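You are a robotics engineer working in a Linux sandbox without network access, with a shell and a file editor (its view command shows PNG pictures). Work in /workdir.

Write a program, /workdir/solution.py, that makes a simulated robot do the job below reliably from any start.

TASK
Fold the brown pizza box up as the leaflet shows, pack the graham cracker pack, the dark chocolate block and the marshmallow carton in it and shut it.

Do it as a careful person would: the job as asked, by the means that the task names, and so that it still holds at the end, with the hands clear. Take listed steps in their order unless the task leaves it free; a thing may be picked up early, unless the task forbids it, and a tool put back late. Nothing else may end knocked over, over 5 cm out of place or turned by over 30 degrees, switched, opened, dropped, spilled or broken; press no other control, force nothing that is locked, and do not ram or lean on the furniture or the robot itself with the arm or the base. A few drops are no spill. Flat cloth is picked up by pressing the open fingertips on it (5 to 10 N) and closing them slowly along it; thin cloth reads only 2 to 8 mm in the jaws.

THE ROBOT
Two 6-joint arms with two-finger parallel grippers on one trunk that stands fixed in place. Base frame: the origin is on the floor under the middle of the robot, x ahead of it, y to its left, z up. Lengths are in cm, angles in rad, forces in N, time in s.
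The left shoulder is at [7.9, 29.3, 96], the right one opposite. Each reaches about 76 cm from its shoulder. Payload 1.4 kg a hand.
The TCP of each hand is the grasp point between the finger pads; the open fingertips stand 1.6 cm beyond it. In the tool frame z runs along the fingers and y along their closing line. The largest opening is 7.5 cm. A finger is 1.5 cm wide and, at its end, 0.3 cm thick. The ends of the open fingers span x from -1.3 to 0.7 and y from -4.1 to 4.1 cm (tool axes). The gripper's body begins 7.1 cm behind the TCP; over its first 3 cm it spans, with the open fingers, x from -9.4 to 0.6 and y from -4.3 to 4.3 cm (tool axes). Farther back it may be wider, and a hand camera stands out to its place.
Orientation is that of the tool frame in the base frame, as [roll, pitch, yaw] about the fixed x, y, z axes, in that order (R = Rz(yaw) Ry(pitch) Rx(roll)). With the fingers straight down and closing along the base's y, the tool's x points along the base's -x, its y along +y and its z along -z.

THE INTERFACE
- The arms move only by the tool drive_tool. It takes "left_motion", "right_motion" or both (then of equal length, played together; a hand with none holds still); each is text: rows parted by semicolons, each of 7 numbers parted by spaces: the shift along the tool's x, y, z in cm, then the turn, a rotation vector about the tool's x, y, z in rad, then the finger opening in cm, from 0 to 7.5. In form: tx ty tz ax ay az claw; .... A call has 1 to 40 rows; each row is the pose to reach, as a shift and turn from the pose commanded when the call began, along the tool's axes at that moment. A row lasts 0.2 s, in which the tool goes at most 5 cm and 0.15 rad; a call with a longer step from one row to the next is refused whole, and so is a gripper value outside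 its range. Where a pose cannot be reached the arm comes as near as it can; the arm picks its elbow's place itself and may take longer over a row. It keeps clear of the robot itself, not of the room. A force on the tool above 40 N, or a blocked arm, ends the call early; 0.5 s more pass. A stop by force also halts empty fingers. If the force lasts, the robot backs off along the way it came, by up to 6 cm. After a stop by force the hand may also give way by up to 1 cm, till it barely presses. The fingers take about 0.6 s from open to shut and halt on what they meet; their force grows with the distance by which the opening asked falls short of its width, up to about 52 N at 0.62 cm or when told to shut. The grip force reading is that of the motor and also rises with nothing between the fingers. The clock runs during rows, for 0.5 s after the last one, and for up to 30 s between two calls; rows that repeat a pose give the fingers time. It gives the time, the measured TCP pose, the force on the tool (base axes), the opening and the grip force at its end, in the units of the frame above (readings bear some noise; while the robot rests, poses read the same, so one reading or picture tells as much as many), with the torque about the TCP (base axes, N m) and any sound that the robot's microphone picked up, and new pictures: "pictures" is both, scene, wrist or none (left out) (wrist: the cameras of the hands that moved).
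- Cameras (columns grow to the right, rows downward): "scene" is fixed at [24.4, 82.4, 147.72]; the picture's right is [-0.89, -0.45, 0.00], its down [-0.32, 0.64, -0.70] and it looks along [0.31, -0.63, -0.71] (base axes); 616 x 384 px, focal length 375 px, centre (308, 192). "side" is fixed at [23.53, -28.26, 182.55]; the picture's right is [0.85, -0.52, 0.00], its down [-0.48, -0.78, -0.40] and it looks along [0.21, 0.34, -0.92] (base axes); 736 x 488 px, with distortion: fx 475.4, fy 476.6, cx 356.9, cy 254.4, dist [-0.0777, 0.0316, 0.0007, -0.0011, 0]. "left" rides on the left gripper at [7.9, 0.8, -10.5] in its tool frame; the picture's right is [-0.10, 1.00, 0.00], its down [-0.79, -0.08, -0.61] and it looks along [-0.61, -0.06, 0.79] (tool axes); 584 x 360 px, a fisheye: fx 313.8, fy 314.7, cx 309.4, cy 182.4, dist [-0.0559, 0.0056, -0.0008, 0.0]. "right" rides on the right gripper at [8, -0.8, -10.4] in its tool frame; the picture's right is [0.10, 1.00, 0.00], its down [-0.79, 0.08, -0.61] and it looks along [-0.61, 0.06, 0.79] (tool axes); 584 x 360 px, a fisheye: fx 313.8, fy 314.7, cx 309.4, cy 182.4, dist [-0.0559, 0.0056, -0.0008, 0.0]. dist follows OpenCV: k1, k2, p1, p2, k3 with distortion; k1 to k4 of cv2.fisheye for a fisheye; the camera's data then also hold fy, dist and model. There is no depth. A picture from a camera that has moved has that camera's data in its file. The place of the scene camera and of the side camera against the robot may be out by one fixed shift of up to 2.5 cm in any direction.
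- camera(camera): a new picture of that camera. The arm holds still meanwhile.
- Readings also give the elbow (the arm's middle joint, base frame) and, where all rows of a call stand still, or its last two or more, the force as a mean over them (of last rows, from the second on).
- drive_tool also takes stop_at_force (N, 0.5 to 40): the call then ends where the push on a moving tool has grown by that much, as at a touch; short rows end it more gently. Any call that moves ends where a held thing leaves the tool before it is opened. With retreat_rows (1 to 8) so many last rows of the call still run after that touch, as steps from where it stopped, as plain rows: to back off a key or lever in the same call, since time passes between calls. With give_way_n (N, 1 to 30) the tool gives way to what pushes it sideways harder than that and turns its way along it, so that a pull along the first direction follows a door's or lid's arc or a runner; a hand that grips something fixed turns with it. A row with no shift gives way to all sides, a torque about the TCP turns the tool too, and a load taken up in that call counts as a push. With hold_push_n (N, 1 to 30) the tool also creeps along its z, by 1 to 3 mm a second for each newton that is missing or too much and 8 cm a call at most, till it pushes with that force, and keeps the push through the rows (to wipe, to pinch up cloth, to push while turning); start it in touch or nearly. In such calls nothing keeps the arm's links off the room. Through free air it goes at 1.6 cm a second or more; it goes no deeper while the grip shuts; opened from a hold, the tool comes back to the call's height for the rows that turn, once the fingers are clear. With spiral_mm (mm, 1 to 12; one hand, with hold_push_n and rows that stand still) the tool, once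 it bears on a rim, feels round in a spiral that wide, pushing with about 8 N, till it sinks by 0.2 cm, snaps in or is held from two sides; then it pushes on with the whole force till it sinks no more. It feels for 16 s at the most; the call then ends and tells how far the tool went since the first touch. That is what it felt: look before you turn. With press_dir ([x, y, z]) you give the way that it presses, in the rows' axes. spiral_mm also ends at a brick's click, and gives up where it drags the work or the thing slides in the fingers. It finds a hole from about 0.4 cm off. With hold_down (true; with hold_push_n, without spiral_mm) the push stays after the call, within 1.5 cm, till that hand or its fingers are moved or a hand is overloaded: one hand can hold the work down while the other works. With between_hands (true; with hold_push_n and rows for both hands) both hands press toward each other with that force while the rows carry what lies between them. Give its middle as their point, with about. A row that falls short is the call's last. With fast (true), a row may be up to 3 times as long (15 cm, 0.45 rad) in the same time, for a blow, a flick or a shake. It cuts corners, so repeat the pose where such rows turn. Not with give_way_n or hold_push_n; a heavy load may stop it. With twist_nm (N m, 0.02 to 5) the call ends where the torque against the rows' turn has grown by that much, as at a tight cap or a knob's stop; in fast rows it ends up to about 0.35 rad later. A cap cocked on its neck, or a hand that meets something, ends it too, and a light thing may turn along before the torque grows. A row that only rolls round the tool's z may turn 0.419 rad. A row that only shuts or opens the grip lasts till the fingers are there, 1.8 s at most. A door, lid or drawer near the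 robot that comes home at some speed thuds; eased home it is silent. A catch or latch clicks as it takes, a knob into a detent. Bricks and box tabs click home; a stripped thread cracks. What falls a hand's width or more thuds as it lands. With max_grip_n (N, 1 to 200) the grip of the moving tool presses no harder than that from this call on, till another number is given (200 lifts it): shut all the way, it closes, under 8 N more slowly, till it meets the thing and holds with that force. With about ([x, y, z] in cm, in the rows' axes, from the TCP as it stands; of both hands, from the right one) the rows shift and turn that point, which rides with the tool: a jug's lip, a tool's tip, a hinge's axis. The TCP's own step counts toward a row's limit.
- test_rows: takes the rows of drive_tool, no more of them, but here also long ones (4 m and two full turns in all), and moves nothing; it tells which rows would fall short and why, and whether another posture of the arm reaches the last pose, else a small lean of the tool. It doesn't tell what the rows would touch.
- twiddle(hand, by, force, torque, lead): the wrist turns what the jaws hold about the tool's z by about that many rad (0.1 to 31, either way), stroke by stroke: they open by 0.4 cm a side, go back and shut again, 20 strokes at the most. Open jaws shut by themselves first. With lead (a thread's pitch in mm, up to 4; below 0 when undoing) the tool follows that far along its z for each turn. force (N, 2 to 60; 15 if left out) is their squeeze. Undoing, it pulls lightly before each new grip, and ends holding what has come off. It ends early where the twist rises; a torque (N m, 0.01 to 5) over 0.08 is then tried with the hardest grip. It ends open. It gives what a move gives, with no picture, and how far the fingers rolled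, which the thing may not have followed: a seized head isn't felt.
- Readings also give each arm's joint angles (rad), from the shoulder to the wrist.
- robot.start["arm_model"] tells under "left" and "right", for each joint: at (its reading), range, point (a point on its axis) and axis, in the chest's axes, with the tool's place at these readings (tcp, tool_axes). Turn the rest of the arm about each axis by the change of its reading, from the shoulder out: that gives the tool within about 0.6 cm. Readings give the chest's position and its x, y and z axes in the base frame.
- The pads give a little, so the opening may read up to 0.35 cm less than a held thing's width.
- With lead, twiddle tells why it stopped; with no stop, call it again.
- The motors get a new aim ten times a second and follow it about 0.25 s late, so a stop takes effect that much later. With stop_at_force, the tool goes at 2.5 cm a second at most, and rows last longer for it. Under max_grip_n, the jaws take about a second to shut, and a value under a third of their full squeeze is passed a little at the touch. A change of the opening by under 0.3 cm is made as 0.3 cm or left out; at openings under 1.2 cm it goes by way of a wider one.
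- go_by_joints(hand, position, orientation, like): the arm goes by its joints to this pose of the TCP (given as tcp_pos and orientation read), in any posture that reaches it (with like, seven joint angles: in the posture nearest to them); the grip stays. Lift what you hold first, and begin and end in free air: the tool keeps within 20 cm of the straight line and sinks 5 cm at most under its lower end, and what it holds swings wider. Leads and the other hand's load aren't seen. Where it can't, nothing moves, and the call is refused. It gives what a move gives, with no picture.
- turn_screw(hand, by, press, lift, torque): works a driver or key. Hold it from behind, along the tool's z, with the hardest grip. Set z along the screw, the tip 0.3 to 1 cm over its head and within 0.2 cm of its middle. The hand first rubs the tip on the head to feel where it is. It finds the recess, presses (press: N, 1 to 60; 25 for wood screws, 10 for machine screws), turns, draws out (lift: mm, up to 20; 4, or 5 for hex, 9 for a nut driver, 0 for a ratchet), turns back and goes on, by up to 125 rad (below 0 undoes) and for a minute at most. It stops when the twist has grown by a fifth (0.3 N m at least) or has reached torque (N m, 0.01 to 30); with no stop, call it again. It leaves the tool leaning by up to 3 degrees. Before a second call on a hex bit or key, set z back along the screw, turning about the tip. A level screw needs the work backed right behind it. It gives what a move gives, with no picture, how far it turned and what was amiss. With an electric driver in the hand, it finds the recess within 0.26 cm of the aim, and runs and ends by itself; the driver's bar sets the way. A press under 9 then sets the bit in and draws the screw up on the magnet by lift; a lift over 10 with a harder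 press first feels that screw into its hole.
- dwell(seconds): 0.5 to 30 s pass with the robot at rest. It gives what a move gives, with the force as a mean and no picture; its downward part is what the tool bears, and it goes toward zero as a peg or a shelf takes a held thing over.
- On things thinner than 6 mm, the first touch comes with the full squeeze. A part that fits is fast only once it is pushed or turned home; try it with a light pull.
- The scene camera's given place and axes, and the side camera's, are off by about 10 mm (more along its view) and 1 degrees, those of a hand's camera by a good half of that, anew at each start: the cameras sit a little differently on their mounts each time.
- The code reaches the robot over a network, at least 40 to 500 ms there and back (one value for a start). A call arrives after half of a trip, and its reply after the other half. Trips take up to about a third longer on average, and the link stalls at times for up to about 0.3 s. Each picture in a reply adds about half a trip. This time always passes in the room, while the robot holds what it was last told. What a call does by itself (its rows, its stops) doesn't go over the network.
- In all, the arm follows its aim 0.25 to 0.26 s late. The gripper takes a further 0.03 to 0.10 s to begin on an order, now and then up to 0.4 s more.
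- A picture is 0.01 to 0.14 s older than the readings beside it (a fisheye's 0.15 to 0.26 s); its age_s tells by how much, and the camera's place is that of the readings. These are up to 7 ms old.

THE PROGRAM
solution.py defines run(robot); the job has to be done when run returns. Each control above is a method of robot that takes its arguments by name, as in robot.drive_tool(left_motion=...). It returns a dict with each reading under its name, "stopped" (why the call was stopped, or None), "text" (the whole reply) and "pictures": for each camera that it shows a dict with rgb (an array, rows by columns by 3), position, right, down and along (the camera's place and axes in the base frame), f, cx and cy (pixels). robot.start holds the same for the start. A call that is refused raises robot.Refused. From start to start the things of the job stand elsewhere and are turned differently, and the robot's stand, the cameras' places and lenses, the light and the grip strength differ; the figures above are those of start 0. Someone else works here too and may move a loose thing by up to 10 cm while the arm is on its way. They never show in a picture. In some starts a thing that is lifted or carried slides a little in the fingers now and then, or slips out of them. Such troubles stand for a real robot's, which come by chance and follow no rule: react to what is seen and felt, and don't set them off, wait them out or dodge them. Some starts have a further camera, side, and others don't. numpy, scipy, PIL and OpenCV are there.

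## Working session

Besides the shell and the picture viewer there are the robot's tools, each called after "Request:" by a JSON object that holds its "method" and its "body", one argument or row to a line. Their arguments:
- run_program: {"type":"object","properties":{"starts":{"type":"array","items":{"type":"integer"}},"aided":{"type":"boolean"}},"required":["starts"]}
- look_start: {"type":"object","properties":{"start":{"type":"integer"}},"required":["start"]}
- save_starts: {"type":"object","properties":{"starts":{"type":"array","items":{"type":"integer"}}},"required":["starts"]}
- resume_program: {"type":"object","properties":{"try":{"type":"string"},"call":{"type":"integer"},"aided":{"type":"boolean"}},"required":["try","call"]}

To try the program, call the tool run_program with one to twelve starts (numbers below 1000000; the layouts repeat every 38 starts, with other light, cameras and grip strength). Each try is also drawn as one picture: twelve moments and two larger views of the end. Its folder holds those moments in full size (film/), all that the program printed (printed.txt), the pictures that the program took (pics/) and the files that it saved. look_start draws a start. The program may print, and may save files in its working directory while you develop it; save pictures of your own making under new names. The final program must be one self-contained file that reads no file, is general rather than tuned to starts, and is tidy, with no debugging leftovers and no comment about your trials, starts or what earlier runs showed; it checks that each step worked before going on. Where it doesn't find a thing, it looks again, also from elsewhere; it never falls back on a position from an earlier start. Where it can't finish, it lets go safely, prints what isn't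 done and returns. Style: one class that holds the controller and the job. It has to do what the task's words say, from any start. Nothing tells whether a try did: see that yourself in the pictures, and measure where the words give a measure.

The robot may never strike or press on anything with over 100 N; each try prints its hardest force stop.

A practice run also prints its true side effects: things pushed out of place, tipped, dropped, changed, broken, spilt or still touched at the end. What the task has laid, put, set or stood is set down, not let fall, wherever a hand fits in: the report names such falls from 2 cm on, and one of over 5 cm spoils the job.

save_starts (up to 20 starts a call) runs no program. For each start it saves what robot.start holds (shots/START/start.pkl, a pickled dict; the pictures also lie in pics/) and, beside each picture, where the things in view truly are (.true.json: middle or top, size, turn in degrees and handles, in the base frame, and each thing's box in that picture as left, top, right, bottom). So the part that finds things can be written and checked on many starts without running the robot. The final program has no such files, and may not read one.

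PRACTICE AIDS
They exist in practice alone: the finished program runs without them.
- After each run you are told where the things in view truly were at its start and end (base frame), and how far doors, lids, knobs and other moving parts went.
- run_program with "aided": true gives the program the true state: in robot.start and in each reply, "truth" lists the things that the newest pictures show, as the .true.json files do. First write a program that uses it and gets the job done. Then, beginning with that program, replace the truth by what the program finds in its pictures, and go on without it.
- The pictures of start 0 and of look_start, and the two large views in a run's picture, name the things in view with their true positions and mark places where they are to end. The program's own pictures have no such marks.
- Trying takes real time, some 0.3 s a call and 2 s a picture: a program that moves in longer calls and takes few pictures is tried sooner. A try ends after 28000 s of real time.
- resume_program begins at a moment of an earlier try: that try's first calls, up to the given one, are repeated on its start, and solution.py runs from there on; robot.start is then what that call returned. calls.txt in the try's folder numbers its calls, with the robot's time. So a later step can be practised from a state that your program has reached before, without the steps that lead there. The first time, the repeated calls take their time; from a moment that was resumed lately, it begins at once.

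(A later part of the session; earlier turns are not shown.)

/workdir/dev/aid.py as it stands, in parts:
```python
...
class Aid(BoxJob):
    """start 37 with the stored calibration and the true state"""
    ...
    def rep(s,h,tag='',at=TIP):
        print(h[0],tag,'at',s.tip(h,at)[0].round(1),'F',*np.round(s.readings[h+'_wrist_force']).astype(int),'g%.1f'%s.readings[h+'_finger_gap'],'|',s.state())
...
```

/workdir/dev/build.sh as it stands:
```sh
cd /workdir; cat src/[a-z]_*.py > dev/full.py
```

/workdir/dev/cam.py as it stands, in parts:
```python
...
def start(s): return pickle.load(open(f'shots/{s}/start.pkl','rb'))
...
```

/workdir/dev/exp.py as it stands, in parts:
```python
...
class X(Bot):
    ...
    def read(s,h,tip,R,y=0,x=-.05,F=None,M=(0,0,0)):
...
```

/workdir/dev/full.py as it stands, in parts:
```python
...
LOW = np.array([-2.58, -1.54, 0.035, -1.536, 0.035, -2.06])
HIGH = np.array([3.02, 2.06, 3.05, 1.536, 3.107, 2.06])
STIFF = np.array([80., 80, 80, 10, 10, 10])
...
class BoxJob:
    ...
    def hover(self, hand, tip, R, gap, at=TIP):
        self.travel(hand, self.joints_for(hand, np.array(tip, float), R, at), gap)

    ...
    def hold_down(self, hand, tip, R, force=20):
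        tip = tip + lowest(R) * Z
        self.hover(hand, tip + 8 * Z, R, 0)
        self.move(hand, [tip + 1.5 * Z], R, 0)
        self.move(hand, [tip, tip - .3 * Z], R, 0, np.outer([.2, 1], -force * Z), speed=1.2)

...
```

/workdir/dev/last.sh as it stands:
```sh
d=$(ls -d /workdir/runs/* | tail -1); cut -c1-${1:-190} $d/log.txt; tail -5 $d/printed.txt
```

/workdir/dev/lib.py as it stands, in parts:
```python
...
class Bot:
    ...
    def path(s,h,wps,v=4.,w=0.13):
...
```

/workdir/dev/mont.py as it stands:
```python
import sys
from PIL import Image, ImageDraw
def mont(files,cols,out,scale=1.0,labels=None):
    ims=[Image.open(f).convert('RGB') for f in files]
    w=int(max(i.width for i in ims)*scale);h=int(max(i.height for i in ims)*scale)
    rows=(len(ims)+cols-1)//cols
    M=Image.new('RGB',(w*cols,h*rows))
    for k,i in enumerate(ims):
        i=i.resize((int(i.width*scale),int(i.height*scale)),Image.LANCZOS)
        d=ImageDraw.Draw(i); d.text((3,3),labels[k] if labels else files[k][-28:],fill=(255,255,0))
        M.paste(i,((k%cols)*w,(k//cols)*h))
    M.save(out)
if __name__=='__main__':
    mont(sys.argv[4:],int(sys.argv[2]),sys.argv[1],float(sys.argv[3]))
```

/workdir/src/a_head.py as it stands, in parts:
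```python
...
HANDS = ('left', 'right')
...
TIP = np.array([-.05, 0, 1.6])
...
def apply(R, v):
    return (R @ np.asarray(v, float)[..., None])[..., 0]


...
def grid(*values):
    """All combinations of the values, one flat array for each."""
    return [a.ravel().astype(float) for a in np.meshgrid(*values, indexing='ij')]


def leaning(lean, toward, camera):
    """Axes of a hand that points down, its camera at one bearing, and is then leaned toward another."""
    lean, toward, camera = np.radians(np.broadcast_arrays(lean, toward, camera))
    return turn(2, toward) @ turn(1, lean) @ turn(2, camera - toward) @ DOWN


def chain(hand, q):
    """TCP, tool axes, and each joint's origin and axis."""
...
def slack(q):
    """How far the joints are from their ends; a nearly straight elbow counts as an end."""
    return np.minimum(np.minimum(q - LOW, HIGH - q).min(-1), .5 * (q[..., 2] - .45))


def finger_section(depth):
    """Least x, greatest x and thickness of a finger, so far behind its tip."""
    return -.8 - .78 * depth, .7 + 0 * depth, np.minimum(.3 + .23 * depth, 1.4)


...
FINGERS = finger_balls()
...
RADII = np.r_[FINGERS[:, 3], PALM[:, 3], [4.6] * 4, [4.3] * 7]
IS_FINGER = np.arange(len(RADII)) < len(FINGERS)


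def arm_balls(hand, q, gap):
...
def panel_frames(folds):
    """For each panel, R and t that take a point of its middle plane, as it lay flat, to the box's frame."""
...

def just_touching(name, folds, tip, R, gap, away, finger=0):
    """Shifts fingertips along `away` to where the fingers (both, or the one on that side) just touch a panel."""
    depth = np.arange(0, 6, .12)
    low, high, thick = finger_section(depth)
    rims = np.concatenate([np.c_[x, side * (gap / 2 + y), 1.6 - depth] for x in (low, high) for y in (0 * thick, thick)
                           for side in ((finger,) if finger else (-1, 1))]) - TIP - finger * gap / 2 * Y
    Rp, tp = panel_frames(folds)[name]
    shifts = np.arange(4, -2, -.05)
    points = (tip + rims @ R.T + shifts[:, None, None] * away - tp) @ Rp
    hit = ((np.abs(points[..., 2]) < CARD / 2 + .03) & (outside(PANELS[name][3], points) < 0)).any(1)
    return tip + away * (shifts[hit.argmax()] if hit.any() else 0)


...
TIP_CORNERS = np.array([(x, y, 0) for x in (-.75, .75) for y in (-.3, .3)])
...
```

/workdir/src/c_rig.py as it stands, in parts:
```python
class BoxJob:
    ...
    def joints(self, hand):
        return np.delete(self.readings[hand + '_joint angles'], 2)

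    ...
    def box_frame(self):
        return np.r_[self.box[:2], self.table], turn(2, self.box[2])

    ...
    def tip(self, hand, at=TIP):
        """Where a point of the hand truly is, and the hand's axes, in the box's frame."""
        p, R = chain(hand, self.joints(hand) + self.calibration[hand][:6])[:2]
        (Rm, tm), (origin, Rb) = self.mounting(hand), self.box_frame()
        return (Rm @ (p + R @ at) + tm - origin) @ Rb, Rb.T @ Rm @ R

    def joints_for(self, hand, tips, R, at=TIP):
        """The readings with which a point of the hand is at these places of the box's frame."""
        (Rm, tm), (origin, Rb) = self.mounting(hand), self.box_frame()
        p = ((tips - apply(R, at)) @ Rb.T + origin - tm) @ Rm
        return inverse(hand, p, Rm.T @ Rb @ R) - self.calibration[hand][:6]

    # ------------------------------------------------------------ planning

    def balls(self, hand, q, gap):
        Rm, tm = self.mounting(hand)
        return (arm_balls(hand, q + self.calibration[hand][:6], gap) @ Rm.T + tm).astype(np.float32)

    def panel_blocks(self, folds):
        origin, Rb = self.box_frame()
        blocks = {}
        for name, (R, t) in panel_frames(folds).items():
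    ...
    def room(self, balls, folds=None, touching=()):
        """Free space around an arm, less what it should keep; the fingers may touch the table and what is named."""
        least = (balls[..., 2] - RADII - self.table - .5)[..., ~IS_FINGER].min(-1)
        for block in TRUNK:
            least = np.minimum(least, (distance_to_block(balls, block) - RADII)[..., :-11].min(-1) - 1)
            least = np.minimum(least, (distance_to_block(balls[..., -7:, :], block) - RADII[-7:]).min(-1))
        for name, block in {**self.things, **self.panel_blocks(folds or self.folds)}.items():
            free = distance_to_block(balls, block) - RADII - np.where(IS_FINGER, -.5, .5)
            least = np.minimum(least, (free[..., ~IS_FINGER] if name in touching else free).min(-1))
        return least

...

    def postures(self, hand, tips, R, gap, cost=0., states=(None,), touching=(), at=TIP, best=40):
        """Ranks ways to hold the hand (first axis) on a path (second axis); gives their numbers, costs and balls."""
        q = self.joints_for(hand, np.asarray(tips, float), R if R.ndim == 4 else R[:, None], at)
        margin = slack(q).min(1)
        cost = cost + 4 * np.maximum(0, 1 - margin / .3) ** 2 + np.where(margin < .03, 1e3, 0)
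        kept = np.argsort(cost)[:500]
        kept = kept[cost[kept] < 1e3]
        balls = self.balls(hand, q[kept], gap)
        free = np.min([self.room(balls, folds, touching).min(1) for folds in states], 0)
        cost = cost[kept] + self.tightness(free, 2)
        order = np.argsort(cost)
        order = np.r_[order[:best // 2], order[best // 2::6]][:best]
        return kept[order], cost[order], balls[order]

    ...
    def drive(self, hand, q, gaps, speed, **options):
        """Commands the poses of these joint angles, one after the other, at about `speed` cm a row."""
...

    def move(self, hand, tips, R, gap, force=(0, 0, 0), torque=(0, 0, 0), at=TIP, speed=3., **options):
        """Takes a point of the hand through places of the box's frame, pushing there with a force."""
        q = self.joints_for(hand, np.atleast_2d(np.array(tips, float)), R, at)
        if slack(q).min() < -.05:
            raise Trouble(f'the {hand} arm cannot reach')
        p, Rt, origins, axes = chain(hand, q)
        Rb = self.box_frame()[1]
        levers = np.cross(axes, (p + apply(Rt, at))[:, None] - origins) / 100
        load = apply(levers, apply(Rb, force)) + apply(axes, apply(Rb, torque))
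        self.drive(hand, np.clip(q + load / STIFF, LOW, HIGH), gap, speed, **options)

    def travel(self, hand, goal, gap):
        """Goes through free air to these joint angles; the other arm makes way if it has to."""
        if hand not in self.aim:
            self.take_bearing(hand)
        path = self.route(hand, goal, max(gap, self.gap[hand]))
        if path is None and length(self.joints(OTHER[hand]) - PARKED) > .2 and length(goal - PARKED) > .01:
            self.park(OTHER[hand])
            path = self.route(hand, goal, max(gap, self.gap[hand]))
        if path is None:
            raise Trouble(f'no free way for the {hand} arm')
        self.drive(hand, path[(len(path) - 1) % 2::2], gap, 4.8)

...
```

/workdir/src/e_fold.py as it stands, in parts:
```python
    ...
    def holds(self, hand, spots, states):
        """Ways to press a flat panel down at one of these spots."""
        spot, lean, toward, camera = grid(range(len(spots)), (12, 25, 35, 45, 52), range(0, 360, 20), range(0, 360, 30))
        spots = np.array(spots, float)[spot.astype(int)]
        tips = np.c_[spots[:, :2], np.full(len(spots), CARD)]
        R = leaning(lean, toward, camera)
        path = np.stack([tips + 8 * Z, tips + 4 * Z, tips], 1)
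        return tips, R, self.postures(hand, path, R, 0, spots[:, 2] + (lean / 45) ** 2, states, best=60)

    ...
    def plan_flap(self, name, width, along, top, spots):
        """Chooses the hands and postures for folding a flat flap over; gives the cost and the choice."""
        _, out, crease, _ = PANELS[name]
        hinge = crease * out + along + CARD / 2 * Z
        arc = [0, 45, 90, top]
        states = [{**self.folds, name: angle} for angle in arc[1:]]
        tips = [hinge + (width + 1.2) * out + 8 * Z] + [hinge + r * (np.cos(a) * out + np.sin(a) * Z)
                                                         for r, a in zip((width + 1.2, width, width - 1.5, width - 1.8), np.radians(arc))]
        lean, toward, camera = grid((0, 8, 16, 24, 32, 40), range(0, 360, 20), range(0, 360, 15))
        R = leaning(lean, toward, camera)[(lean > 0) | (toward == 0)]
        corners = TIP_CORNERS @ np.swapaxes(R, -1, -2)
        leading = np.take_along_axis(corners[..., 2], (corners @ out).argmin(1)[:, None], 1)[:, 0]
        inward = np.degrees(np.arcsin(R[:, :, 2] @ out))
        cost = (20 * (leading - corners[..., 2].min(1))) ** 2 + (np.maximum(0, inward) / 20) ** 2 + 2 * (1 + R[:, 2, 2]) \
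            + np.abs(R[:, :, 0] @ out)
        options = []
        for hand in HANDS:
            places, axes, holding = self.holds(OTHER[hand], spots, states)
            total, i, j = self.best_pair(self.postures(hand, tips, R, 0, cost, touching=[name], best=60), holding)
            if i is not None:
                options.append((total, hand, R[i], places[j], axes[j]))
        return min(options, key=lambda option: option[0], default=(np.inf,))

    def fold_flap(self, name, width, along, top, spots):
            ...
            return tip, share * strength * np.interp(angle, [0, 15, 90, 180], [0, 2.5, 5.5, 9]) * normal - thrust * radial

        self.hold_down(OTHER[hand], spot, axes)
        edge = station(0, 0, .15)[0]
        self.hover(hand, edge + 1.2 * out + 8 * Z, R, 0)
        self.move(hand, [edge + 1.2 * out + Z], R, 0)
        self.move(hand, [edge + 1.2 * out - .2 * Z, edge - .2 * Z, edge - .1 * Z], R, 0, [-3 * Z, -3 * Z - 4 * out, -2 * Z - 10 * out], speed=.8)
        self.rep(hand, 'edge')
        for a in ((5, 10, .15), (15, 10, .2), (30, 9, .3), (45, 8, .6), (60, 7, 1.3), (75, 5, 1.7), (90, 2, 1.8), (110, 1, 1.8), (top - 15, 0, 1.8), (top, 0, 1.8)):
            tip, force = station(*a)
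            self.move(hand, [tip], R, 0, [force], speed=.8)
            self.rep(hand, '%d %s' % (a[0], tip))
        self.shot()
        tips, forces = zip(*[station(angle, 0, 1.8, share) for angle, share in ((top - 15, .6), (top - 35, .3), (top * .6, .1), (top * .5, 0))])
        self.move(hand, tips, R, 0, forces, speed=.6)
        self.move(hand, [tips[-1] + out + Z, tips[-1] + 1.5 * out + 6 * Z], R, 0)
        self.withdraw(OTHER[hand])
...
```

Request:
{"method": "run_program", "body": {
  "starts": [37],
  "aided": true
}}

```text
start 37: the program crashed; ended at 84 s after 37 calls; force stops 0; side effects: snack box is still touched; picture: runs/022_start37/film.png
truly, at the start (base frame, cm): brown pizza box middle [46.6, 2.2, 74.1], turned 2.0 degrees; graham cracker pack middle [22.1, -27.0, 75.1], turned -92.0 degrees; brown pizza box inside top [46.6, 2.4, 74.3], turned 2.0 degrees; dark chocolate block middle [40.6, -22.0, 74.8], turned -162.0 degrees; marshmallow carton middle [40.9, -37.2, 75.3], turned -142.0 degrees; brown pizza box left side middle [35.2, 1.8, 74.1], turned to -0.0 degrees (shut 90.0, open 0.0); brown pizza box left front ear middle [35.6, -9.9, 74.1], turned to -0.0 degrees (shut 90.0, open 0.0); brown pizza box left back ear middle [34.9, 13.6, 74.1], turned to 0.0 degrees (shut 90.0, open 0.0); brown pizza box front wall middle [47.0, -9.7, 74.1], turned to -0.0 degrees (shut 90.0, open 0.0); brown pizza box wall top middle [47.1, -12.8, 74.1], turned to -0.0 degrees (shut 90.0, open 0.0); brown pizza box inner wall middle [47.2, -15.9, 74.1], turned to -0.0 degrees (shut 90.0, open 0.0); brown pizza box back wall middle [46.3, 14.1, 74.1], turned to -0.0 degrees (shut 90.0, open 0.0); brown pizza box left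 lid wing middle [35.6, 25.5, 74.1], turned to 0.0 degrees (shut 90.0, open 0.0); brown pizza box right side middle [58.1, 2.5, 74.1], turned to -0.0 degrees (shut 90.0, open 0.0); brown pizza box right front ear middle [58.4, -9.2, 74.1], turned to -0.0 degrees (shut 90.0, open 0.0); brown pizza box lid middle [46.0, 25.5, 74.1], turned to 0.0 degrees (shut 90.0, open 0.0)
truly, at the end (base frame, cm): brown pizza box middle [46.7, 2.2, 74.2], turned 2.0 degrees; graham cracker pack middle [22.1, -27.0, 75.1], turned -92.0 degrees; brown pizza box inside top [46.7, 2.3, 74.3], turned 2.0 degrees; dark chocolate block middle [40.6, -22.0, 74.8], turned -162.0 degrees; marshmallow carton middle [40.9, -37.2, 75.3], turned -142.0 degrees; brown pizza box right side middle [58.1, 2.5, 74.2], turned to -0.0 degrees (shut 90.0, open 0.0); brown pizza box left side middle [35.3, 1.8, 74.2], turned to 0.0 degrees (shut 90.0, open 0.0); brown pizza box right back ear middle [57.8, 14.3, 74.2], turned to 0.0 degrees (shut 90.0, open 0.0); brown pizza box front wall middle [47.1, -9.8, 74.2], turned to 0.0 degrees (shut 90.0, open 0.0); brown pizza box back wall middle [46.4, 14.1, 74.2], turned to -0.0 degrees (shut 90.0, open 0.0); brown pizza box right front ear middle [58.5, -9.2, 74.2], turned to 0.0 degrees (shut 90.0, open 0.0); leaflet middle [72.5, 8.0, 87.3], turned -83.0 degrees; brown pizza box wall top middle [47.2, -12.8, 74.2], turned to -0.0 degrees (shut 90.0, open 0.0); brown pizza box left front ear middle [35.7, -9.9, 74.2], turned to 0.0 degrees (shut 90.0, open 0.0); brown pizza box left back ear middle [35.0, 13.6, 74.2], turned to 0.0 degrees (shut 90.0, open 0.0); brown pizza box inner wall middle [47.3, -15.9, 74.2], turned to -0.0 degrees (shut 90.0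, open 0.0)
truly, parts that move: brown pizza box left side turns from 90 (shut) to 0 (open) degrees: -0 at the start, -0 to -0 on the way, 0 at the end; brown pizza box left front ear turns from 90 (shut) to 0 (open) degrees: -0 at the start, -0 to -0 on the way, 0 at the end; brown pizza box left back ear turns from 90 (shut) to 0 (open) degrees: 0 at the start, 0 to 0 on the way, 0 at the end; brown pizza box front wall turns from 90 (shut) to 0 (open) degrees: -0 at the start, -0 to -0 on the way, 0 at the end; brown pizza box wall top turns from 90 (shut) to 0 (open) degrees: -0 at the start, -0 to -0 on the way, -0 at the end; brown pizza box inner wall turns from 90 (shut) to 0 (open) degrees: -0 at the start, -0 to -0 on the way, -0 at the end; brown pizza box back wall turns from 90 (shut) to 0 (open) degrees: -0 at the start, -0 to -0 on the way, -0 at the end; brown pizza box left lid wing turns from 90 (shut) to 0 (open) degrees: 0 at the start, 0 to 0 on the way, 0 at the end
Traceback (most recent call last):
  File "solution.py", line 8, in run
    b.fold_flap('far side',5.5,0*Y,135,[(0,0,0),(-2,0,.2),(0,-4,.5),(0,4,.5)]);b.sync()
    ~~~~~~~~~~~^^^^^^^^^^^^^^^^^^^^^^^^^^^^^^^^^^^^^^^^^^^^^^^^^^^^^^^^^^^^^^^
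  File "/workdir/dev/full.py", line 498, in fold_flap
    self.move(hand, [edge + 1.2 * out - .2 * Z, edge - .2 * Z, edge - .1 * Z], R, 0, [-3 * Z, -3 * Z - 4 * out, -2 * Z - 10 * out], speed=.8)
    ~~~~~~~~~^^^^^^^^^^^^^^^^^^^^^^^^^^^^^^^^^^^^^^^^^^^^^^^^^^^^^^^^^^^^^^^^^^^^^^^^^^^^^^^^^^^^^^^^^^^^^^^^^^^^^^^^^^^^^^^^^^^^^^^^^^^^^^^^
  File "/workdir/dev/full.py", line 414, in move
    self.drive(hand, np.clip(q + load / STIFF, LOW, HIGH), gap, speed, **options)
    ~~~~~~~~~~^^^^^^^^^^^^^^^^^^^^^^^^^^^^^^^^^^^^^^^^^^^^^^^^^^^^^^^^^^^^^^^^^^^
  File "/workdir/dev/aid.py", line 37, in drive
    BoxJob.drive(s,h,q,*a,**k)
    ~~~~~~~~~~~~^^^^^^^^^^^^^^
  File "/workdir/dev/full.py", line 401, in drive
    raise Trouble(f'the {hand} arm stopped: {reply["stopped"] or "out of reach"}')
full.Trouble: the left arm stopped: stopped in row 17 (left hand): the arm was blocked (hand on something outside); the commanded pose is now the measured one
```

```bash
cd /workdir; bash dev/last.sh
```

```text
near side cost 4.1 right [-0.32  0.56 -0.77] [-0.38  0.66  0.64] [0.  0.  0.3] [ 0.29 -0.5  -0.82] [-0.95 -0.08 -0.29]
r edge at [-9.4  0.5  0.8] F 4 1 -2 g0.0 | 46.7 2.2 y2 t0 
r 5 [-17.08   0.     0.48] at [-10.8   0.8   1.4] F -5 -1 2 g0.0 | 46.7 2.2 y2 t0 
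r 15 [-17.01   0.     1.37] at [-10.8   0.9   2.1] F 6 2 -4 g0.0 | 46.7 2.2 y2 t0 
r 30 [-16.71   0.     2.6 ] at [-11.2   0.4   2.5] F 1 1 -1 g0.0 | 46.7 2.2 y2 t0 
r 45 [-16.54   0.     3.44] at [-11.8  -0.1   2.6] F 1 1 -2 g0.0 | 46.7 2.2 y2 t0 
r 60 [-15.4    0.     3.61] at [-11.2  -0.2   2.8] F -2 -1 1 g0.0 | 46.7 2.2 y2 t0 
r 75 [-14.07   0.     3.76] at [-10.6  -0.4   2.8] F -2 -1 1 g0.0 | 46.7 2.2 y2 t0 
r 90 [-12.65   0.     3.85] at [-9.5 -0.1  3.5] F -1 -1 1 g0.0 | 46.7 2.2 y2 t0 
r 110 [-10.63   0.     4.81] at [-7.6 -0.4  4. ] F -6 -2 1 g0.0 | 46.7 2.2 y2 t0 
r 120 [-9.05  0.    4.65] at [-5.9 -0.5  3.8] F -6 -1 2 g0.0 | 46.7 2.2 y2 t0 
r 135 [-7.31  0.    4.04] at [-4.8 -1.   2.1] F -4 -2 3 g0.0 | 46.7 2.2 y2 t0 
r done at [-16.2   0.1   9.2] F 2 1 -1 g0.0 | 46.7 2.2 y2 t0 
shift 0.030418208956383443 left 0.0 -90.0 0.0
l gripped at [-8.8 -0.   2.9] F -3 2 0 g1.7 | 46.7 2.2 y2 t0 
l moved at [-16.1   7.4   3.1] F 2 -2 -2 g0.0 | 46.7 2.2 y2 t0 
l left at [-9.2  0.3  9.8] F 1 -1 -2 g4.5 | 46.7 2.2 y2 t0 
far side cost 35.9 left [ 0.49 -0.41 -0.77] [-0.33  0.72 -0.6 ] [0.  0.  0.3] [ 0.57 -0.   -0.82] [ 0.41 -0.87  0.29]
   >> stops so far: 1
   >> stopped in row 17 (left hand): the arm was blocked (hand on something outside); the commanded pose is now the measured one
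    BoxJob.drive(s,h,q,*a,**k)
    ~~~~~~~~~~~~^^^^^^^^^^^^^^
  File "/workdir/dev/full.py", line 401, in drive
    raise Trouble(f'the {hand} arm stopped: {reply["stopped"] or "out of reach"}')
full.Trouble: the left arm stopped: stopped in row 17 (left hand): the arm was blocked (hand on something outside); the commanded pose is now the measured one
```

```bash
cd /workdir; ls runs/022_start37 runs/022_start37/film; tail -22 runs/022_start37/calls.txt | cut -c1-120 | head -30; python3 dev/mont.py view/a.png 2 0.9 runs/022_start37/o01.png $(ls runs/022_start37/film/* | sed -n '3p;4p;12p')
```

```text
runs/022_start37:
calls.txt
film
film.png
log.txt
o01.png
pics
printed.txt
solution.py

runs/022_start37/film:
00_0s.png
01_1s.png
02_15s.png
03_20s.png
04_25s.png
05_37s.png
06_45s.png
07_57s.png
08_63s.png
09_68s.png
10_83s.png
11_84s.png
16 26.4 s drive_tool
17 27.6 s drive_tool
18 29.0 s drive_tool
19 30.4 s drive_tool
20 31.8 s drive_tool
21 32.0 s camera
22 37.0 s drive_tool
23 38.4 s drive_tool
24 40.5 s drive_tool
25 44.7 s drive_tool
26 49.7 s drive_tool
27 51.1 s drive_tool
28 52.9 s drive_tool
29 55.4 s drive_tool
30 57.1 s drive_tool
31 62.7 s drive_tool
32 68.1 s drive_tool
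33 69.4 s drive_tool
34 73.0 s drive_tool
35 77.4 s drive_tool
36 78.7 s drive_tool
37 83.4 s drive_tool
```

View /workdir/view/a.png

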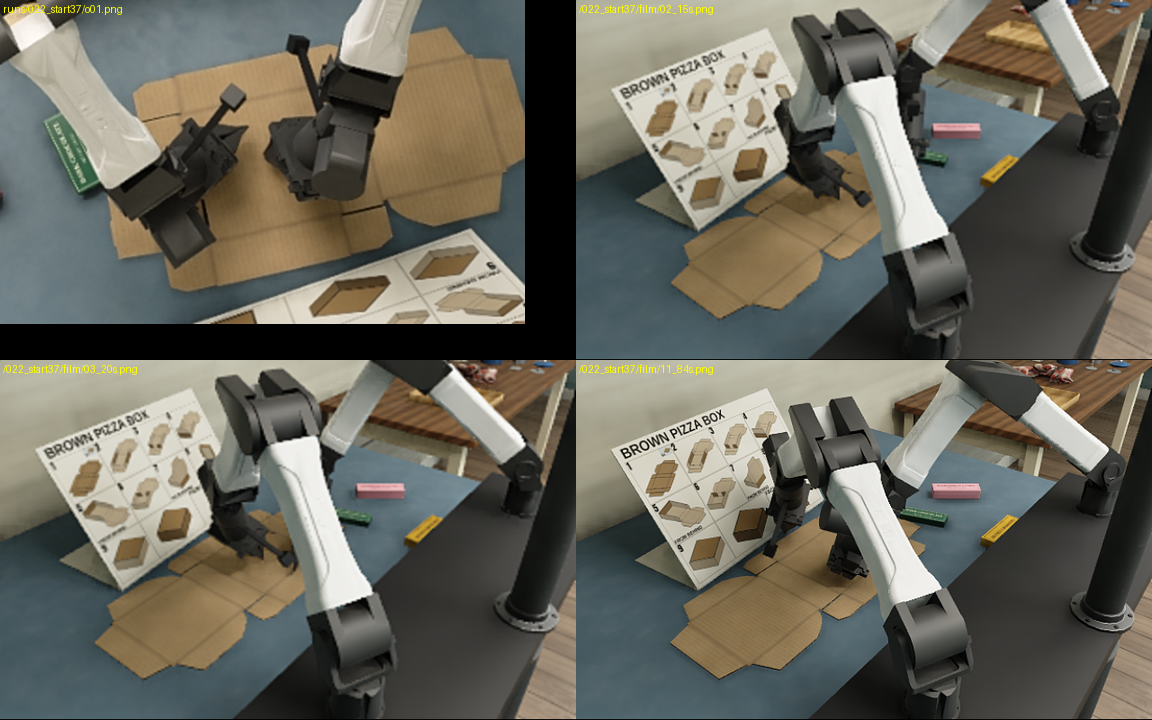

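```bash
cd /workdir; python3 - <<'E'
p='src/c_rig.py';s=open(p).read()
s=s.replace("""        least = (balls[..., 2] - RADII - self.table - .5)[..., ~IS_FINGER].min(-1)
""","""        above = balls[..., 2] - RADII - self.table - .5
        least = np.minimum(above[..., ~IS_FINGER].min(-1), 2 * above[..., IS_ROOT].min(-1))
""")
open(p,'w').write(s)
p='src/a_head.py';s=open(p).read()
s=s.replace("IS_FINGER = np.arange(len(RADII)) < len(FINGERS)\n","IS_FINGER = np.arange(len(RADII)) < len(FINGERS)\nIS_ROOT = np.flatnonzero(FINGERS[:, 2] < -3)\n")
a=s.index('def just_touching');b=s.index("    Rp, tp = panel_frames(folds)[name]\n    shifts")
s=s[:a]+'''def finger_rims(gap, finger, depth):
    """Points on the long edges of both fingers, or of the one on that side, from the middle of the tip."""
    low, high, thick = finger_section(depth)
    return np.concatenate([np.c_[x, side * (gap / 2 + y), 1.6 - depth] for x in (low, high) for y in (0 * thick, thick)
                           for side in ((finger,) if finger else (-1, 1))]) - TIP - finger * gap / 2 * Y


def just_touching(name, folds, tip, R, gap, away, finger=0):
    """Shifts fingertips along `away` to where the fingers (both, or the one on that side) just touch a panel."""
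    rims = finger_rims(gap, finger, np.arange(0, 6, .12))
'''+s[b:]
s+='''
def poor_catch(R, out):
    """A cost for shut fingers that would ride over a flat edge, or hang over it, rather than catch it."""
    rims = finger_rims(0, 0, np.array([0, 4.])) @ np.swapaxes(R, -1, -2)
    lead, height = -(rims @ out), rims[..., 2] - rims[..., 2].min(1, keepdims=True)
    low = np.where(height < .08, lead, -9).max(1, keepdims=True)
    blunt = np.where(height < 1.2, lead - low - .4 * height, 0).max(1)
    slope = np.where(height > 1.2, (lead - low) / (height + 1e-6), -9).max(1)
    return (8 * np.maximum(blunt, 0)) ** 2 + (np.maximum(slope, .1) / .35) ** 2

'''
open(p,'w').write(s)
p='src/e_fold.py';s=open(p).read()
a=s.index("        corners = TIP_CORNERS");b=s.index("        options = []\n        for hand in HANDS:\n            places")
s=s[:a]+"        cost = poor_catch(R, out) + 6 * (1 + R[:, 2, 2]) + .5 * np.abs(R[:, :, 0] @ out)\n"+s[b:]
s=s.replace("[-3 * Z, -3 * Z - 4 * out, -2 * Z - 10 * out]","[-4 * Z, -4 * Z - 3 * out, -3 * Z - 8 * out]")
s=s.replace("((5, 10, .15), (15, 10, .2), (30, 9, .3), (45, 8, .6), (60, 7, 1.3), (75, 5, 1.7)","((5, 8, .15), (15, 8, .2), (30, 8, .3), (45, 7, .6), (60, 6, 1.3), (75, 4, 1.7)")
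open(p,'w').write(s)
p='dev/aid.py';s=open(p).read()
s=s.replace("        BoxJob.drive(s,h,q,*a,**k)\n","        try: BoxJob.drive(s,h,q,*a,**k)\n        except Trouble: s.rep(h,'STOP');print('q left',q[-1]-s.joints(h));raise\n")
s+='''
class Fake:
    def __init__(s): s.start=pickle.load(open('/workdir/shots/37/start.pkl','rb'))
'''
open(p,'w').write(s)
E
bash dev/build.sh; cat > dev/t20.py <<'E'
from aid import *
import time
b=BoxJob(Fake())
for box in ((46.6,2.2,0),(53,22,.45),(52,26,.6),(50,12,-.5),(44,10,0),(39,9,0),(36,15,0),(31,14,0),(30,7,.5)):
    b.box=np.array(box,float)
    for n in('near side','far side'):
        t=time.time();r=b.plan_flap(n,5.5,0*Y,135,[(0,0,0),(3*(1 if n[0]=='n' else -1),0,.2),(0,-4,.8),(0,4,.8)])
        print(box,n,'%.1f'%r[0],*([r[1],-r[2][:,2],r[2][:,0],r[3][:2],-r[4][:,2]] if len(r)>1 else []),'%.1fs'%(time.time()-t))
E
cd dev; python3 t20.py
```

```text
(46.6, 2.2, 0) near side 4.1 left [-0.26  0.46  0.85] [ 0.87  0.5  -0.  ] [ 0. -4.] [-0.1  -0.18  0.98] 0.9s
(46.6, 2.2, 0) far side 8.9 left [-0.49  0.41  0.77] [-0.86 -0.12 -0.49] [-3.  0.] [-0.21 -0.37  0.91] 0.6s
(53, 22, 0.45) near side 5.0 right [-0.41 -0.34  0.85] [ 0.7  -0.72  0.05] [3. 0.] [-0.07  0.42  0.91] 0.4s
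(53, 22, 0.45) far side 5.8 left [-0.32  0.56  0.77] [-0.94 -0.1  -0.32] [-3.  0.] [-0.66 -0.24  0.71] 0.2s
(52, 26, 0.6) near side 6.3 right [-0.49 -0.41  0.77] [ 0.53 -0.84 -0.11] [0. 0.] [0.04 0.2  0.98] 0.4s
(52, 26, 0.6) far side 5.0 left [-0.11  0.63  0.77] [ 0.04  0.77 -0.63] [-3.  0.] [-0.66 -0.24  0.71] 0.2s
(50, 12, -0.5) near side 2.3 left [-0.13 -0.05  0.99] [ 0.   -1.   -0.05] [ 0. -4.] [ 0.39 -0.68  0.62] 1.0s
(50, 12, -0.5) far side 11.0 left [-0.5   0.18  0.85] [-0.18  0.94 -0.3 ] [-3.  0.] [-0.39 -0.68  0.62] 0.6s
(44, 10, 0) near side 2.2 left [-0.07  0.4   0.91] [ 0.01  0.92 -0.4 ] [ 0. -4.] [ 0.1  -0.56  0.82] 1.0s
(44, 10, 0) far side 3.6 left [-0.14  0.24  0.96] [-0.02 -0.97  0.24] [-3.  0.] [-0.42  0.    0.91] 0.8s
(39, 9, 0) near side 3.9 right [-0.11 -0.63  0.77] [ 0.04 -0.77 -0.63] [3. 0.] [0.16 0.13 0.98] 1.0s
(39, 9, 0) far side 1.8 left [0.05 0.27 0.96] [ 0.01 -0.96  0.27] [-3.  0.] [-0.21 -0.37  0.91] 0.9s
(36, 15, 0) near side 5.4 left [0.26 0.46 0.85] [-0.07  0.89 -0.46] [3. 0.] [ 0.12 -0.7   0.71] 1.1s
(36, 15, 0) far side 0.9 left [0.11 0.09 0.99] [ 0.   -1.    0.09] [-3.  0.] [-0.07 -0.42  0.91] 0.8s
(31, 14, 0) near side 45.9 left [0.32 0.56 0.77] [-0.1   0.82 -0.56] [0. 0.] [ 0.35 -0.61  0.71] 0.9s
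(31, 14, 0) far side 1.3 left [0.07 0.12 0.99] [-0.5   0.86 -0.07] [0. 0.] [-0.4  -0.14  0.91] 0.9s
(30, 7, 0.5) near side 40.5 right [ 0.09 -0.52  0.85] [0.03 0.85 0.52] [3. 0.] [-0.04  0.2   0.98] 1.0s
(30, 7, 0.5) far side 1.4 left [0.02 0.14 0.99] [-0.87  0.5  -0.05] [0. 0.] [-0.29 -0.5   0.82] 1.0s
```

```bash
cd /workdir; python3 - <<'E'
p='src/c_rig.py';s=open(p).read()
a=s.index("        p, Rt, origins, axes = chain(hand, q)\n        Rb = self.box_frame()[1]");b=s.index("    def travel")
s=s[:a]+"        self.drive(hand, np.clip(self.pushing(hand, q, force, at), LOW, HIGH), gap, speed, **options)\n\n"+s[b:]
s=s.replace("force=(0, 0, 0), torque=(0, 0, 0), at=TIP","force=(0, 0, 0), at=TIP")
s=s.replace("    # ------------------------------------------------------------ planning\n",'''    def pushing(self, hand, q, force, at=TIP):
        """The angles to command for the soft joints to stay at q while a point of the hand pushes with a force."""
        p, R, origins, axes = chain(hand, q)
        levers = np.cross(axes, (p + apply(R, at))[..., None, :] - origins) / 100
        return q + apply(levers, apply(self.box_frame()[1], force)) / STIFF

    # ------------------------------------------------------------ planning
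''')
s=s.replace("cost=0., states=(None,), touching=(), at=TIP, best=40)","cost=0., states=(None,), touching=(), force=(0, 0, 0), at=TIP, best=60)")
s=s.replace("""        margin = slack(q).min(1)
        cost = cost + 4 * np.maximum(0, 1 - margin / .3) ** 2 + np.where(margin < .03, 1e3, 0)
""","""        margin = np.minimum(slack(q), slack(self.pushing(hand, q, force, at))).min(1)
        cost = cost + 4 * np.maximum(0, 1 - margin / .2) ** 2 + np.where(margin < .03, 1e3, 0)
""")
open(p,'w').write(s)
p='src/e_fold.py';s=open(p).read()
s=s.replace("(lean / 45) ** 2, states, best=60)","(lean / 45) ** 2, states, force=np.outer([0, 0, -20], Z))")
s=s.replace("touching=[name], best=60)","touching=[name], force=forces)")
s=s.replace("        lean, toward, camera = grid((0, 8, 16","        forces = np.outer([0, -8, -8, -6, -6], out) + np.outer([0, -3, -3, -2, -6], Z)\n        lean, toward, camera = grid((0, 8, 16")
open(p,'w').write(s)
E
bash dev/build.sh; cd dev; python3 t20.py
```

```text
(46.6, 2.2, 0) near side 1.9 right [-0.05 -0.27  0.96] [ 0.87 -0.49 -0.09] [0. 0.] [0.1  0.56 0.82] 1.1s
(46.6, 2.2, 0) far side 7.3 left [-0.32  0.56  0.77] [-0.38  0.66 -0.64] [-3.  0.] [-0.21 -0.37  0.91] 0.7s
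(53, 22, 0.45) near side 4.1 right [-0.41 -0.34  0.85] [ 0.7  -0.72  0.05] [0. 0.] [0.04 0.2  0.98] 0.5s
(53, 22, 0.45) far side 5.1 left [-0.32  0.56  0.77] [-0.94 -0.1  -0.32] [-3.  0.] [-0.54 -0.45  0.71] 0.3s
(52, 26, 0.6) near side 5.7 right [-0.41 -0.34  0.85] [ 0.7  -0.72  0.05] [0. 0.] [0.1  0.18 0.98] 0.4s
(52, 26, 0.6) far side 4.1 left [-0.26  0.09  0.96] [-0.26 -0.96  0.02] [-3.  0.] [-0.66 -0.24  0.71] 0.3s
(50, 12, -0.5) near side 1.4 left [-0.13 -0.05  0.99] [ 0.   -1.   -0.05] [3. 0.] [ 0.12 -0.7   0.71] 0.9s
(50, 12, -0.5) far side 9.4 right [-0.32 -0.56  0.77] [-0.94  0.1  -0.32] [-3.  0.] [-0.16  0.13  0.98] 0.6s
(44, 10, 0) near side 5.7 left [-0.07  0.4   0.91] [ 0.01  0.92 -0.4 ] [ 0. -4.] [-0.21 -0.37  0.91] 1.0s
(44, 10, 0) far side 3.0 left [-0.14  0.24  0.96] [-0.02 -0.97  0.24] [-3.  0.] [-0.44 -0.37  0.82] 0.8s
(39, 9, 0) near side 3.1 right [-0.05 -0.27  0.96] [ 0.01 -0.96 -0.27] [3. 0.] [0.2  0.07 0.98] 1.1s
(39, 9, 0) far side 1.3 left [0.05 0.27 0.96] [ 0.01 -0.96  0.27] [-3.  0.] [-0.4  -0.14  0.91] 1.1s
(36, 15, 0) near side 5.8 left [0.21 0.18 0.96] [ 0.02 -0.98  0.18] [3. 0.] [ 0.1  -0.56  0.82] 1.1s
(36, 15, 0) far side 0.8 left [0.13 0.05 0.99] [ 0.   -1.    0.05] [0. 0.] [-0.54 -0.2   0.82] 0.8s
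(31, 14, 0) near side 51.1 left [0.31 0.26 0.91] [-0.2  -0.92  0.33] [0. 0.] [ 0.1  -0.56  0.82] 0.8s
(31, 14, 0) far side 1.1 left [0.13 0.05 0.99] [ 0.   -1.    0.05] [-3.  0.] [-0.1  -0.18  0.98] 0.8s
(30, 7, 0.5) near side 41.0 right [ 0.09 -0.52  0.85] [0.03 0.85 0.52] [3. 0.] [0.1  0.18 0.98] 0.8s
(30, 7, 0.5) far side 1.8 left [ 0.13 -0.05  0.99] [0.   1.   0.05] [0. 0.] [-0.4  -0.14  0.91] 0.9s
```

Request:
{"method": "run_program", "body": {
  "starts": [37],
  "aided": true
}}

```text
start 37: the program crashed; ended at 90 s after 46 calls; force stops 0; side effects: snack box is still touched; picture: runs/023_start37/film.png
truly, at the start (base frame, cm): brown pizza box middle [46.6, 2.2, 74.1], turned 2.0 degrees; graham cracker pack middle [22.1, -27.0, 75.1], turned -92.0 degrees; brown pizza box inside top [46.6, 2.4, 74.3], turned 2.0 degrees; dark chocolate block middle [40.6, -22.0, 74.8], turned -162.0 degrees; marshmallow carton middle [40.9, -37.2, 75.3], turned -142.0 degrees; brown pizza box left side middle [35.2, 1.8, 74.1], turned to -0.0 degrees (shut 90.0, open 0.0); brown pizza box left front ear middle [35.6, -9.9, 74.1], turned to -0.0 degrees (shut 90.0, open 0.0); brown pizza box left back ear middle [34.9, 13.6, 74.1], turned to 0.0 degrees (shut 90.0, open 0.0); brown pizza box front wall middle [47.0, -9.7, 74.1], turned to -0.0 degrees (shut 90.0, open 0.0); brown pizza box wall top middle [47.1, -12.8, 74.1], turned to -0.0 degrees (shut 90.0, open 0.0); brown pizza box inner wall middle [47.2, -15.9, 74.1], turned to -0.0 degrees (shut 90.0, open 0.0); brown pizza box back wall middle [46.3, 14.1, 74.1], turned to -0.0 degrees (shut 90.0, open 0.0); brown pizza box left lid wing middle [35.6, 25.5, 74.1], turned to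 0.0 degrees (shut 90.0, open 0.0); brown pizza box right side middle [58.1, 2.5, 74.1], turned to -0.0 degrees (shut 90.0, open 0.0); brown pizza box right front ear middle [58.4, -9.2, 74.1], turned to -0.0 degrees (shut 90.0, open 0.0); brown pizza box lid middle [46.0, 25.5, 74.1], turned to 0.0 degrees (shut 90.0, open 0.0)
truly, at the end (base frame, cm): brown pizza box middle [46.8, 2.2, 74.1], turned 2.0 degrees; graham cracker pack middle [22.1, -27.0, 75.1], turned -92.0 degrees; brown pizza box inside top [46.8, 2.3, 74.3], turned 2.0 degrees; dark chocolate block middle [40.6, -22.0, 74.8], turned -162.0 degrees; marshmallow carton middle [40.9, -37.2, 75.3], turned -142.0 degrees; brown pizza box left side middle [35.4, 1.8, 74.2], turned to 0.1 degrees (shut 90.0, open 0.0); brown pizza box right side middle [58.2, 2.5, 74.1], turned to 0.0 degrees (shut 90.0, open 0.0); brown pizza box front wall middle [47.1, -9.8, 74.2], turned to 0.0 degrees (shut 90.0, open 0.0); brown pizza box back wall middle [46.5, 14.1, 74.1], turned to 0.0 degrees (shut 90.0, open 0.0); brown pizza box right front ear middle [58.5, -9.3, 74.2], turned to 0.5 degrees (shut 90.0, open 0.0); brown pizza box wall top middle [47.2, -12.9, 74.2], turned to 0.0 degrees (shut 90.0, open 0.0); brown pizza box left back ear middle [35.1, 13.6, 74.2], turned to 0.0 degrees (shut 90.0, open 0.0); brown pizza box left front ear middle [35.7, -9.9, 74.2], turned to 0.0 degrees (shut 90.0, open 0.0); brown pizza box inner wall middle [47.3, -15.9, 74.2], turned to 0.0 degrees (shut 90.0, open 0.0); brown pizza box right back ear middle [57.9, 14.2, 74.2], turned to 0.0 degrees (shut 90.0, open 0.0); brown pizza box lid middle [46.1, 25.5, 74.1], turned to -0.0 degrees (shut 90.0, open 0.0)
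truly, parts that move: brown pizza box left side turns from 90 (shut) to 0 (open) degrees: -0 at the start, -0 to 0.1 on the way, 0.1 at the end; brown pizza box left front ear turns from 90 (shut) to 0 (open) degrees: -0 at the start, -0 to -0 on the way, 0 at the end; brown pizza box left back ear turns from 90 (shut) to 0 (open) degrees: 0 at the start, 0 to 0 on the way, 0 at the end; brown pizza box front wall turns from 90 (shut) to 0 (open) degrees: -0 at the start, -0 to -0 on the way, 0 at the end; brown pizza box wall top turns from 90 (shut) to 0 (open) degrees: -0 at the start, -0 to -0 on the way, 0 at the end; brown pizza box inner wall turns from 90 (shut) to 0 (open) degrees: -0 at the start, -0 to -0 on the way, 0 at the end; brown pizza box back wall turns from 90 (shut) to 0 (open) degrees: -0 at the start, -0 to -0 on the way, 0 at the end; brown pizza box left lid wing turns from 90 (shut) to 0 (open) degrees: 0 at the start, 0 to 0 on the way, 0 at the end
Traceback (most recent call last):
  File "solution.py", line 8, in run
    b.fold_flap('far side',5.5,0*Y,135,[(0,0,0),(-2,0,.2),(0,-4,.5),(0,4,.5)]);b.sync()
    ~~~~~~~~~~~^^^^^^^^^^^^^^^^^^^^^^^^^^^^^^^^^^^^^^^^^^^^^^^^^^^^^^^^^^^^^^^
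  File "/workdir/dev/full.py", line 517, in fold_flap
    self.move(hand, [tip], R, 0, [force], speed=.8)
    ~~~~~~~~~^^^^^^^^^^^^^^^^^^^^^^^^^^^^^^^^^^^^^^
  File "/workdir/dev/full.py", line 432, in move
    self.drive(hand, np.clip(self.pushing(hand, q, force, at), LOW, HIGH), gap, speed, **options)
    ~~~~~~~~~~^^^^^^^^^^^^^^^^^^^^^^^^^^^^^^^^^^^^^^^^^^^^^^^^^^^^^^^^^^^^^^^^^^^^^^^^^^^^^^^^^^^
  File "/workdir/dev/aid.py", line 37, in drive
    try: BoxJob.drive(s,h,q,*a,**k)
         ~~~~~~~~~~~~^^^^^^^^^^^^^^
  File "/workdir/dev/full.py", line 423, in drive
    raise Trouble(f'the {hand} arm stopped: {reply["stopped"] or "out of reach"}')
full.Trouble: the right arm stopped: out of reach
```

```bash
cd /workdir; bash dev/last.sh
```

```text
near side cost 3.1 right [ 0.26  0.46 -0.85] [ 0.87 -0.5  -0.  ] [0.  0.  0.3] [-0.1  -0.56 -0.82] [-0.99  0.03  0.1 ]
r edge at [-14.3  -0.9   0.4] F -10 -4 8 g0.0 | 46.8 2.2 y2 t0 
r 5 [-14.88   0.     0.48] at [-14.3  -0.9   0.4] F -10 -3 1 g0.0 | 46.8 2.2 y2 t0 
r 15 [-14.71   0.     1.37] at [-10.2   0.6   4.6] F 0 1 1 g0.0 | 46.8 2.2 y2 t0 
r 30 [-14.26   0.     2.6 ] at [-10.2  -0.3   4.8] F 0 1 0 g0.0 | 46.8 2.2 y2 t0 
r 45 [-13.34   0.     3.44] at [-10.   -0.7   4.9] F 0 0 -2 g0.0 | 46.8 2.2 y2 t0 
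r 60 [-12.1    0.     3.61] at [-9.5 -1.   4.7] F -4 -3 2 g0.0 | 46.8 2.2 y2 t0 
r 75 [-10.72   0.     3.76] at [-8.3 -0.8  4.7] F 0 1 -2 g0.0 | 46.8 2.2 y2 t0 
r 90 [-9.6   0.    3.85] at [-7.1 -0.5  5.1] F -1 -1 3 g0.0 | 46.8 2.2 y2 t0 
r 110 [-8.18  0.    3.92] at [-6.2 -1.   4.6] F -1 -1 1 g0.0 | 46.8 2.2 y2 t0 
r 120 [-7.45  0.    3.73] at [-5.4 -1.   4.4] F -2 0 0 g0.0 | 46.8 2.2 y2 t0 
r 135 [-6.49  0.    3.23] at [-5.7 -1.9  2.5] F -3 -3 3 g0.0 | 46.8 2.2 y2 t0 
r done at [-12.9  -0.1   9.1] F -1 -1 -1 g0.0 | 46.8 2.2 y2 t0 
shift 0.0 left 0.0 -90.0 0.0
l gripped at [-8.7 -0.1  3.1] F 5 -5 -1 g1.7 | 46.8 2.2 y2 t0 
l moved at [-16.2   7.5   3. ] F 3 -1 0 g0.0 | 46.8 2.2 y2 t0 
l left at [-9.3  0.3  9.8] F 1 0 -2 g4.5 | 46.8 2.2 y2 t0 
far side cost 41.6 right [ 0.32  0.56 -0.77] [ 0.1  -0.82 -0.56] [-2.   0.   0.3] [ 0.42 -0.   -0.91] [0.45 0.87 0.21]
r edge at [13.9  0.   0.1] F 10 1 4 g0.0 | 46.8 2.2 y2 t0 
r 5 [14.88  0.    0.51] at [14.  -0.   0.2] F 0 -3 1 g0.0 | 46.8 2.2 y2 t0 
r 15 [14.76  0.    1.37] at [13.9 -0.   0.5] F 10 1 -1 g0.0 | 46.8 2.2 y2 t0 fs=2
r 30 [14.26  0.    2.6 ] at [11.7 -0.   0.6] F 5 1 3 g0.0 | 46.8 2.2 y2 t0 
r 45 [13.59  0.    3.44] at [9.3 0.1 0.6] F 5 2 1 g0.0 | 46.8 2.2 y2 t0 
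r 60 [13.05  0.    3.61] at [ 8.6 -0.   0.6] F 4 2 2 g0.0 | 46.8 2.2 y2 t0 
r 75 [12.12  0.    3.76] at [ 8.1 -0.3  0.6] F 0 -1 0 g0.0 | 46.8 2.2 y2 t0 
r 90 [10.75  0.    3.85] at [ 6.5 -0.4  0.7] F 8 4 -2 g0.0 | 46.8 2.2 y2 t0 
r 110 [8.56 0.   4.05] at [ 3.9 -0.6  0.6] F 3 1 1 g0.0 | 46.8 2.2 y2 t0 
   >> the right forearm leant on something, up to 7 N
r 120 [7.58 0.   3.8 ] at [ 3.2 -1.   0.6] F 9 3 -1 g0.0 | 46.8 2.2 y2 t0 
   >> right hand out of reach, approached as far as the arm can: row 3 (row 3: the arm would meet the other arm; short by 1.0 cm and 0.017 rad)
   >> the right forearm leant on something, up to 9 N
r STOP at [ 3.  -1.   0.6] F 8 2 3 g0.0 | 46.8 2.2 y2 t0 
q left [0.02 0.01 0.06 0.02 0.01 0.01]
    try: BoxJob.drive(s,h,q,*a,**k)
         ~~~~~~~~~~~~^^^^^^^^^^^^^^
  File "/workdir/dev/full.py", line 423, in drive
    raise Trouble(f'the {hand} arm stopped: {reply["stopped"] or "out of reach"}')
full.Trouble: the right arm stopped: out of reach
```

```bash
cd /workdir; cat > solution.py <<'E'
import sys
sys.path.insert(0,'/workdir/dev')
from aid import *
def run(robot):
    b=Aid(robot);h='right';name='near side';out=-X
    b.hold_down('left',np.array([3,3,.3]),leaning(35,85,170))
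    hinge=8.65*out-2*Y+.15*Z
    for tag,R,g,fin in(('back15',leaning(15,180,-90),0,0),('xedge5',leaning(5,180,0),0,0),('back0',leaning(0,180,-90),0,0),('pad10',leaning(10,180,-90),7.5,1)):
        if tag=='xedge5': R=leaning(5,180,-40)
        fin=fin*int(np.sign(R[:,1]@out));at=TIP+fin*g/2*Y
        def st(a):
            r=np.radians(a);rad=np.cos(r)*out+np.sin(r)*Z;n=np.cos(r)*Z-np.sin(r)*out
            tip=hinge+5.5*rad-.15*Z;tip=just_touching(name,{**b.folds,name:a},tip,R,g,out,fin)
            return tip,np.interp(a,[0,15,90],[0,2.5,5.5])*n-10*rad
        e=st(0)[0]
        try:
            b.hover(h,e+1.2*out+8*Z,R,g,at);b.move(h,[e+1.2*out+Z],R,g,at=at)
            b.move(h,[e+1.2*out-.2*Z,e-.2*Z,e-.1*Z],R,g,[-4*Z,-4*Z-3*out,-3*Z-10*out],at=at,speed=.8);b.rep(h,tag,at)
            for a in(3,6,10,15,22,30):
                t,f=st(a);b.move(h,[t],R,g,[f],at=at,speed=.5);b.rep(h,'%d %s'%(a,t),at)
                if b.tip(h,at)[0][0]>t[0]+1.5: break
            b.move(h,[t+Z],R,g,at=at,speed=1);b.move(h,[e+8*Z],R,g,at=at)
            R=leaning(0,0,-90);b.hover(h,e-out+8*Z,R,0);b.move(h,[e-out+3*Z,e-out],R,0,[0*Z,-8*Z],speed=1);b.move(h,[e-out+8*Z],R,0);b.rep(h,'flat')
        except Trouble as t: print(t)
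E
```

```text
(no output)
```

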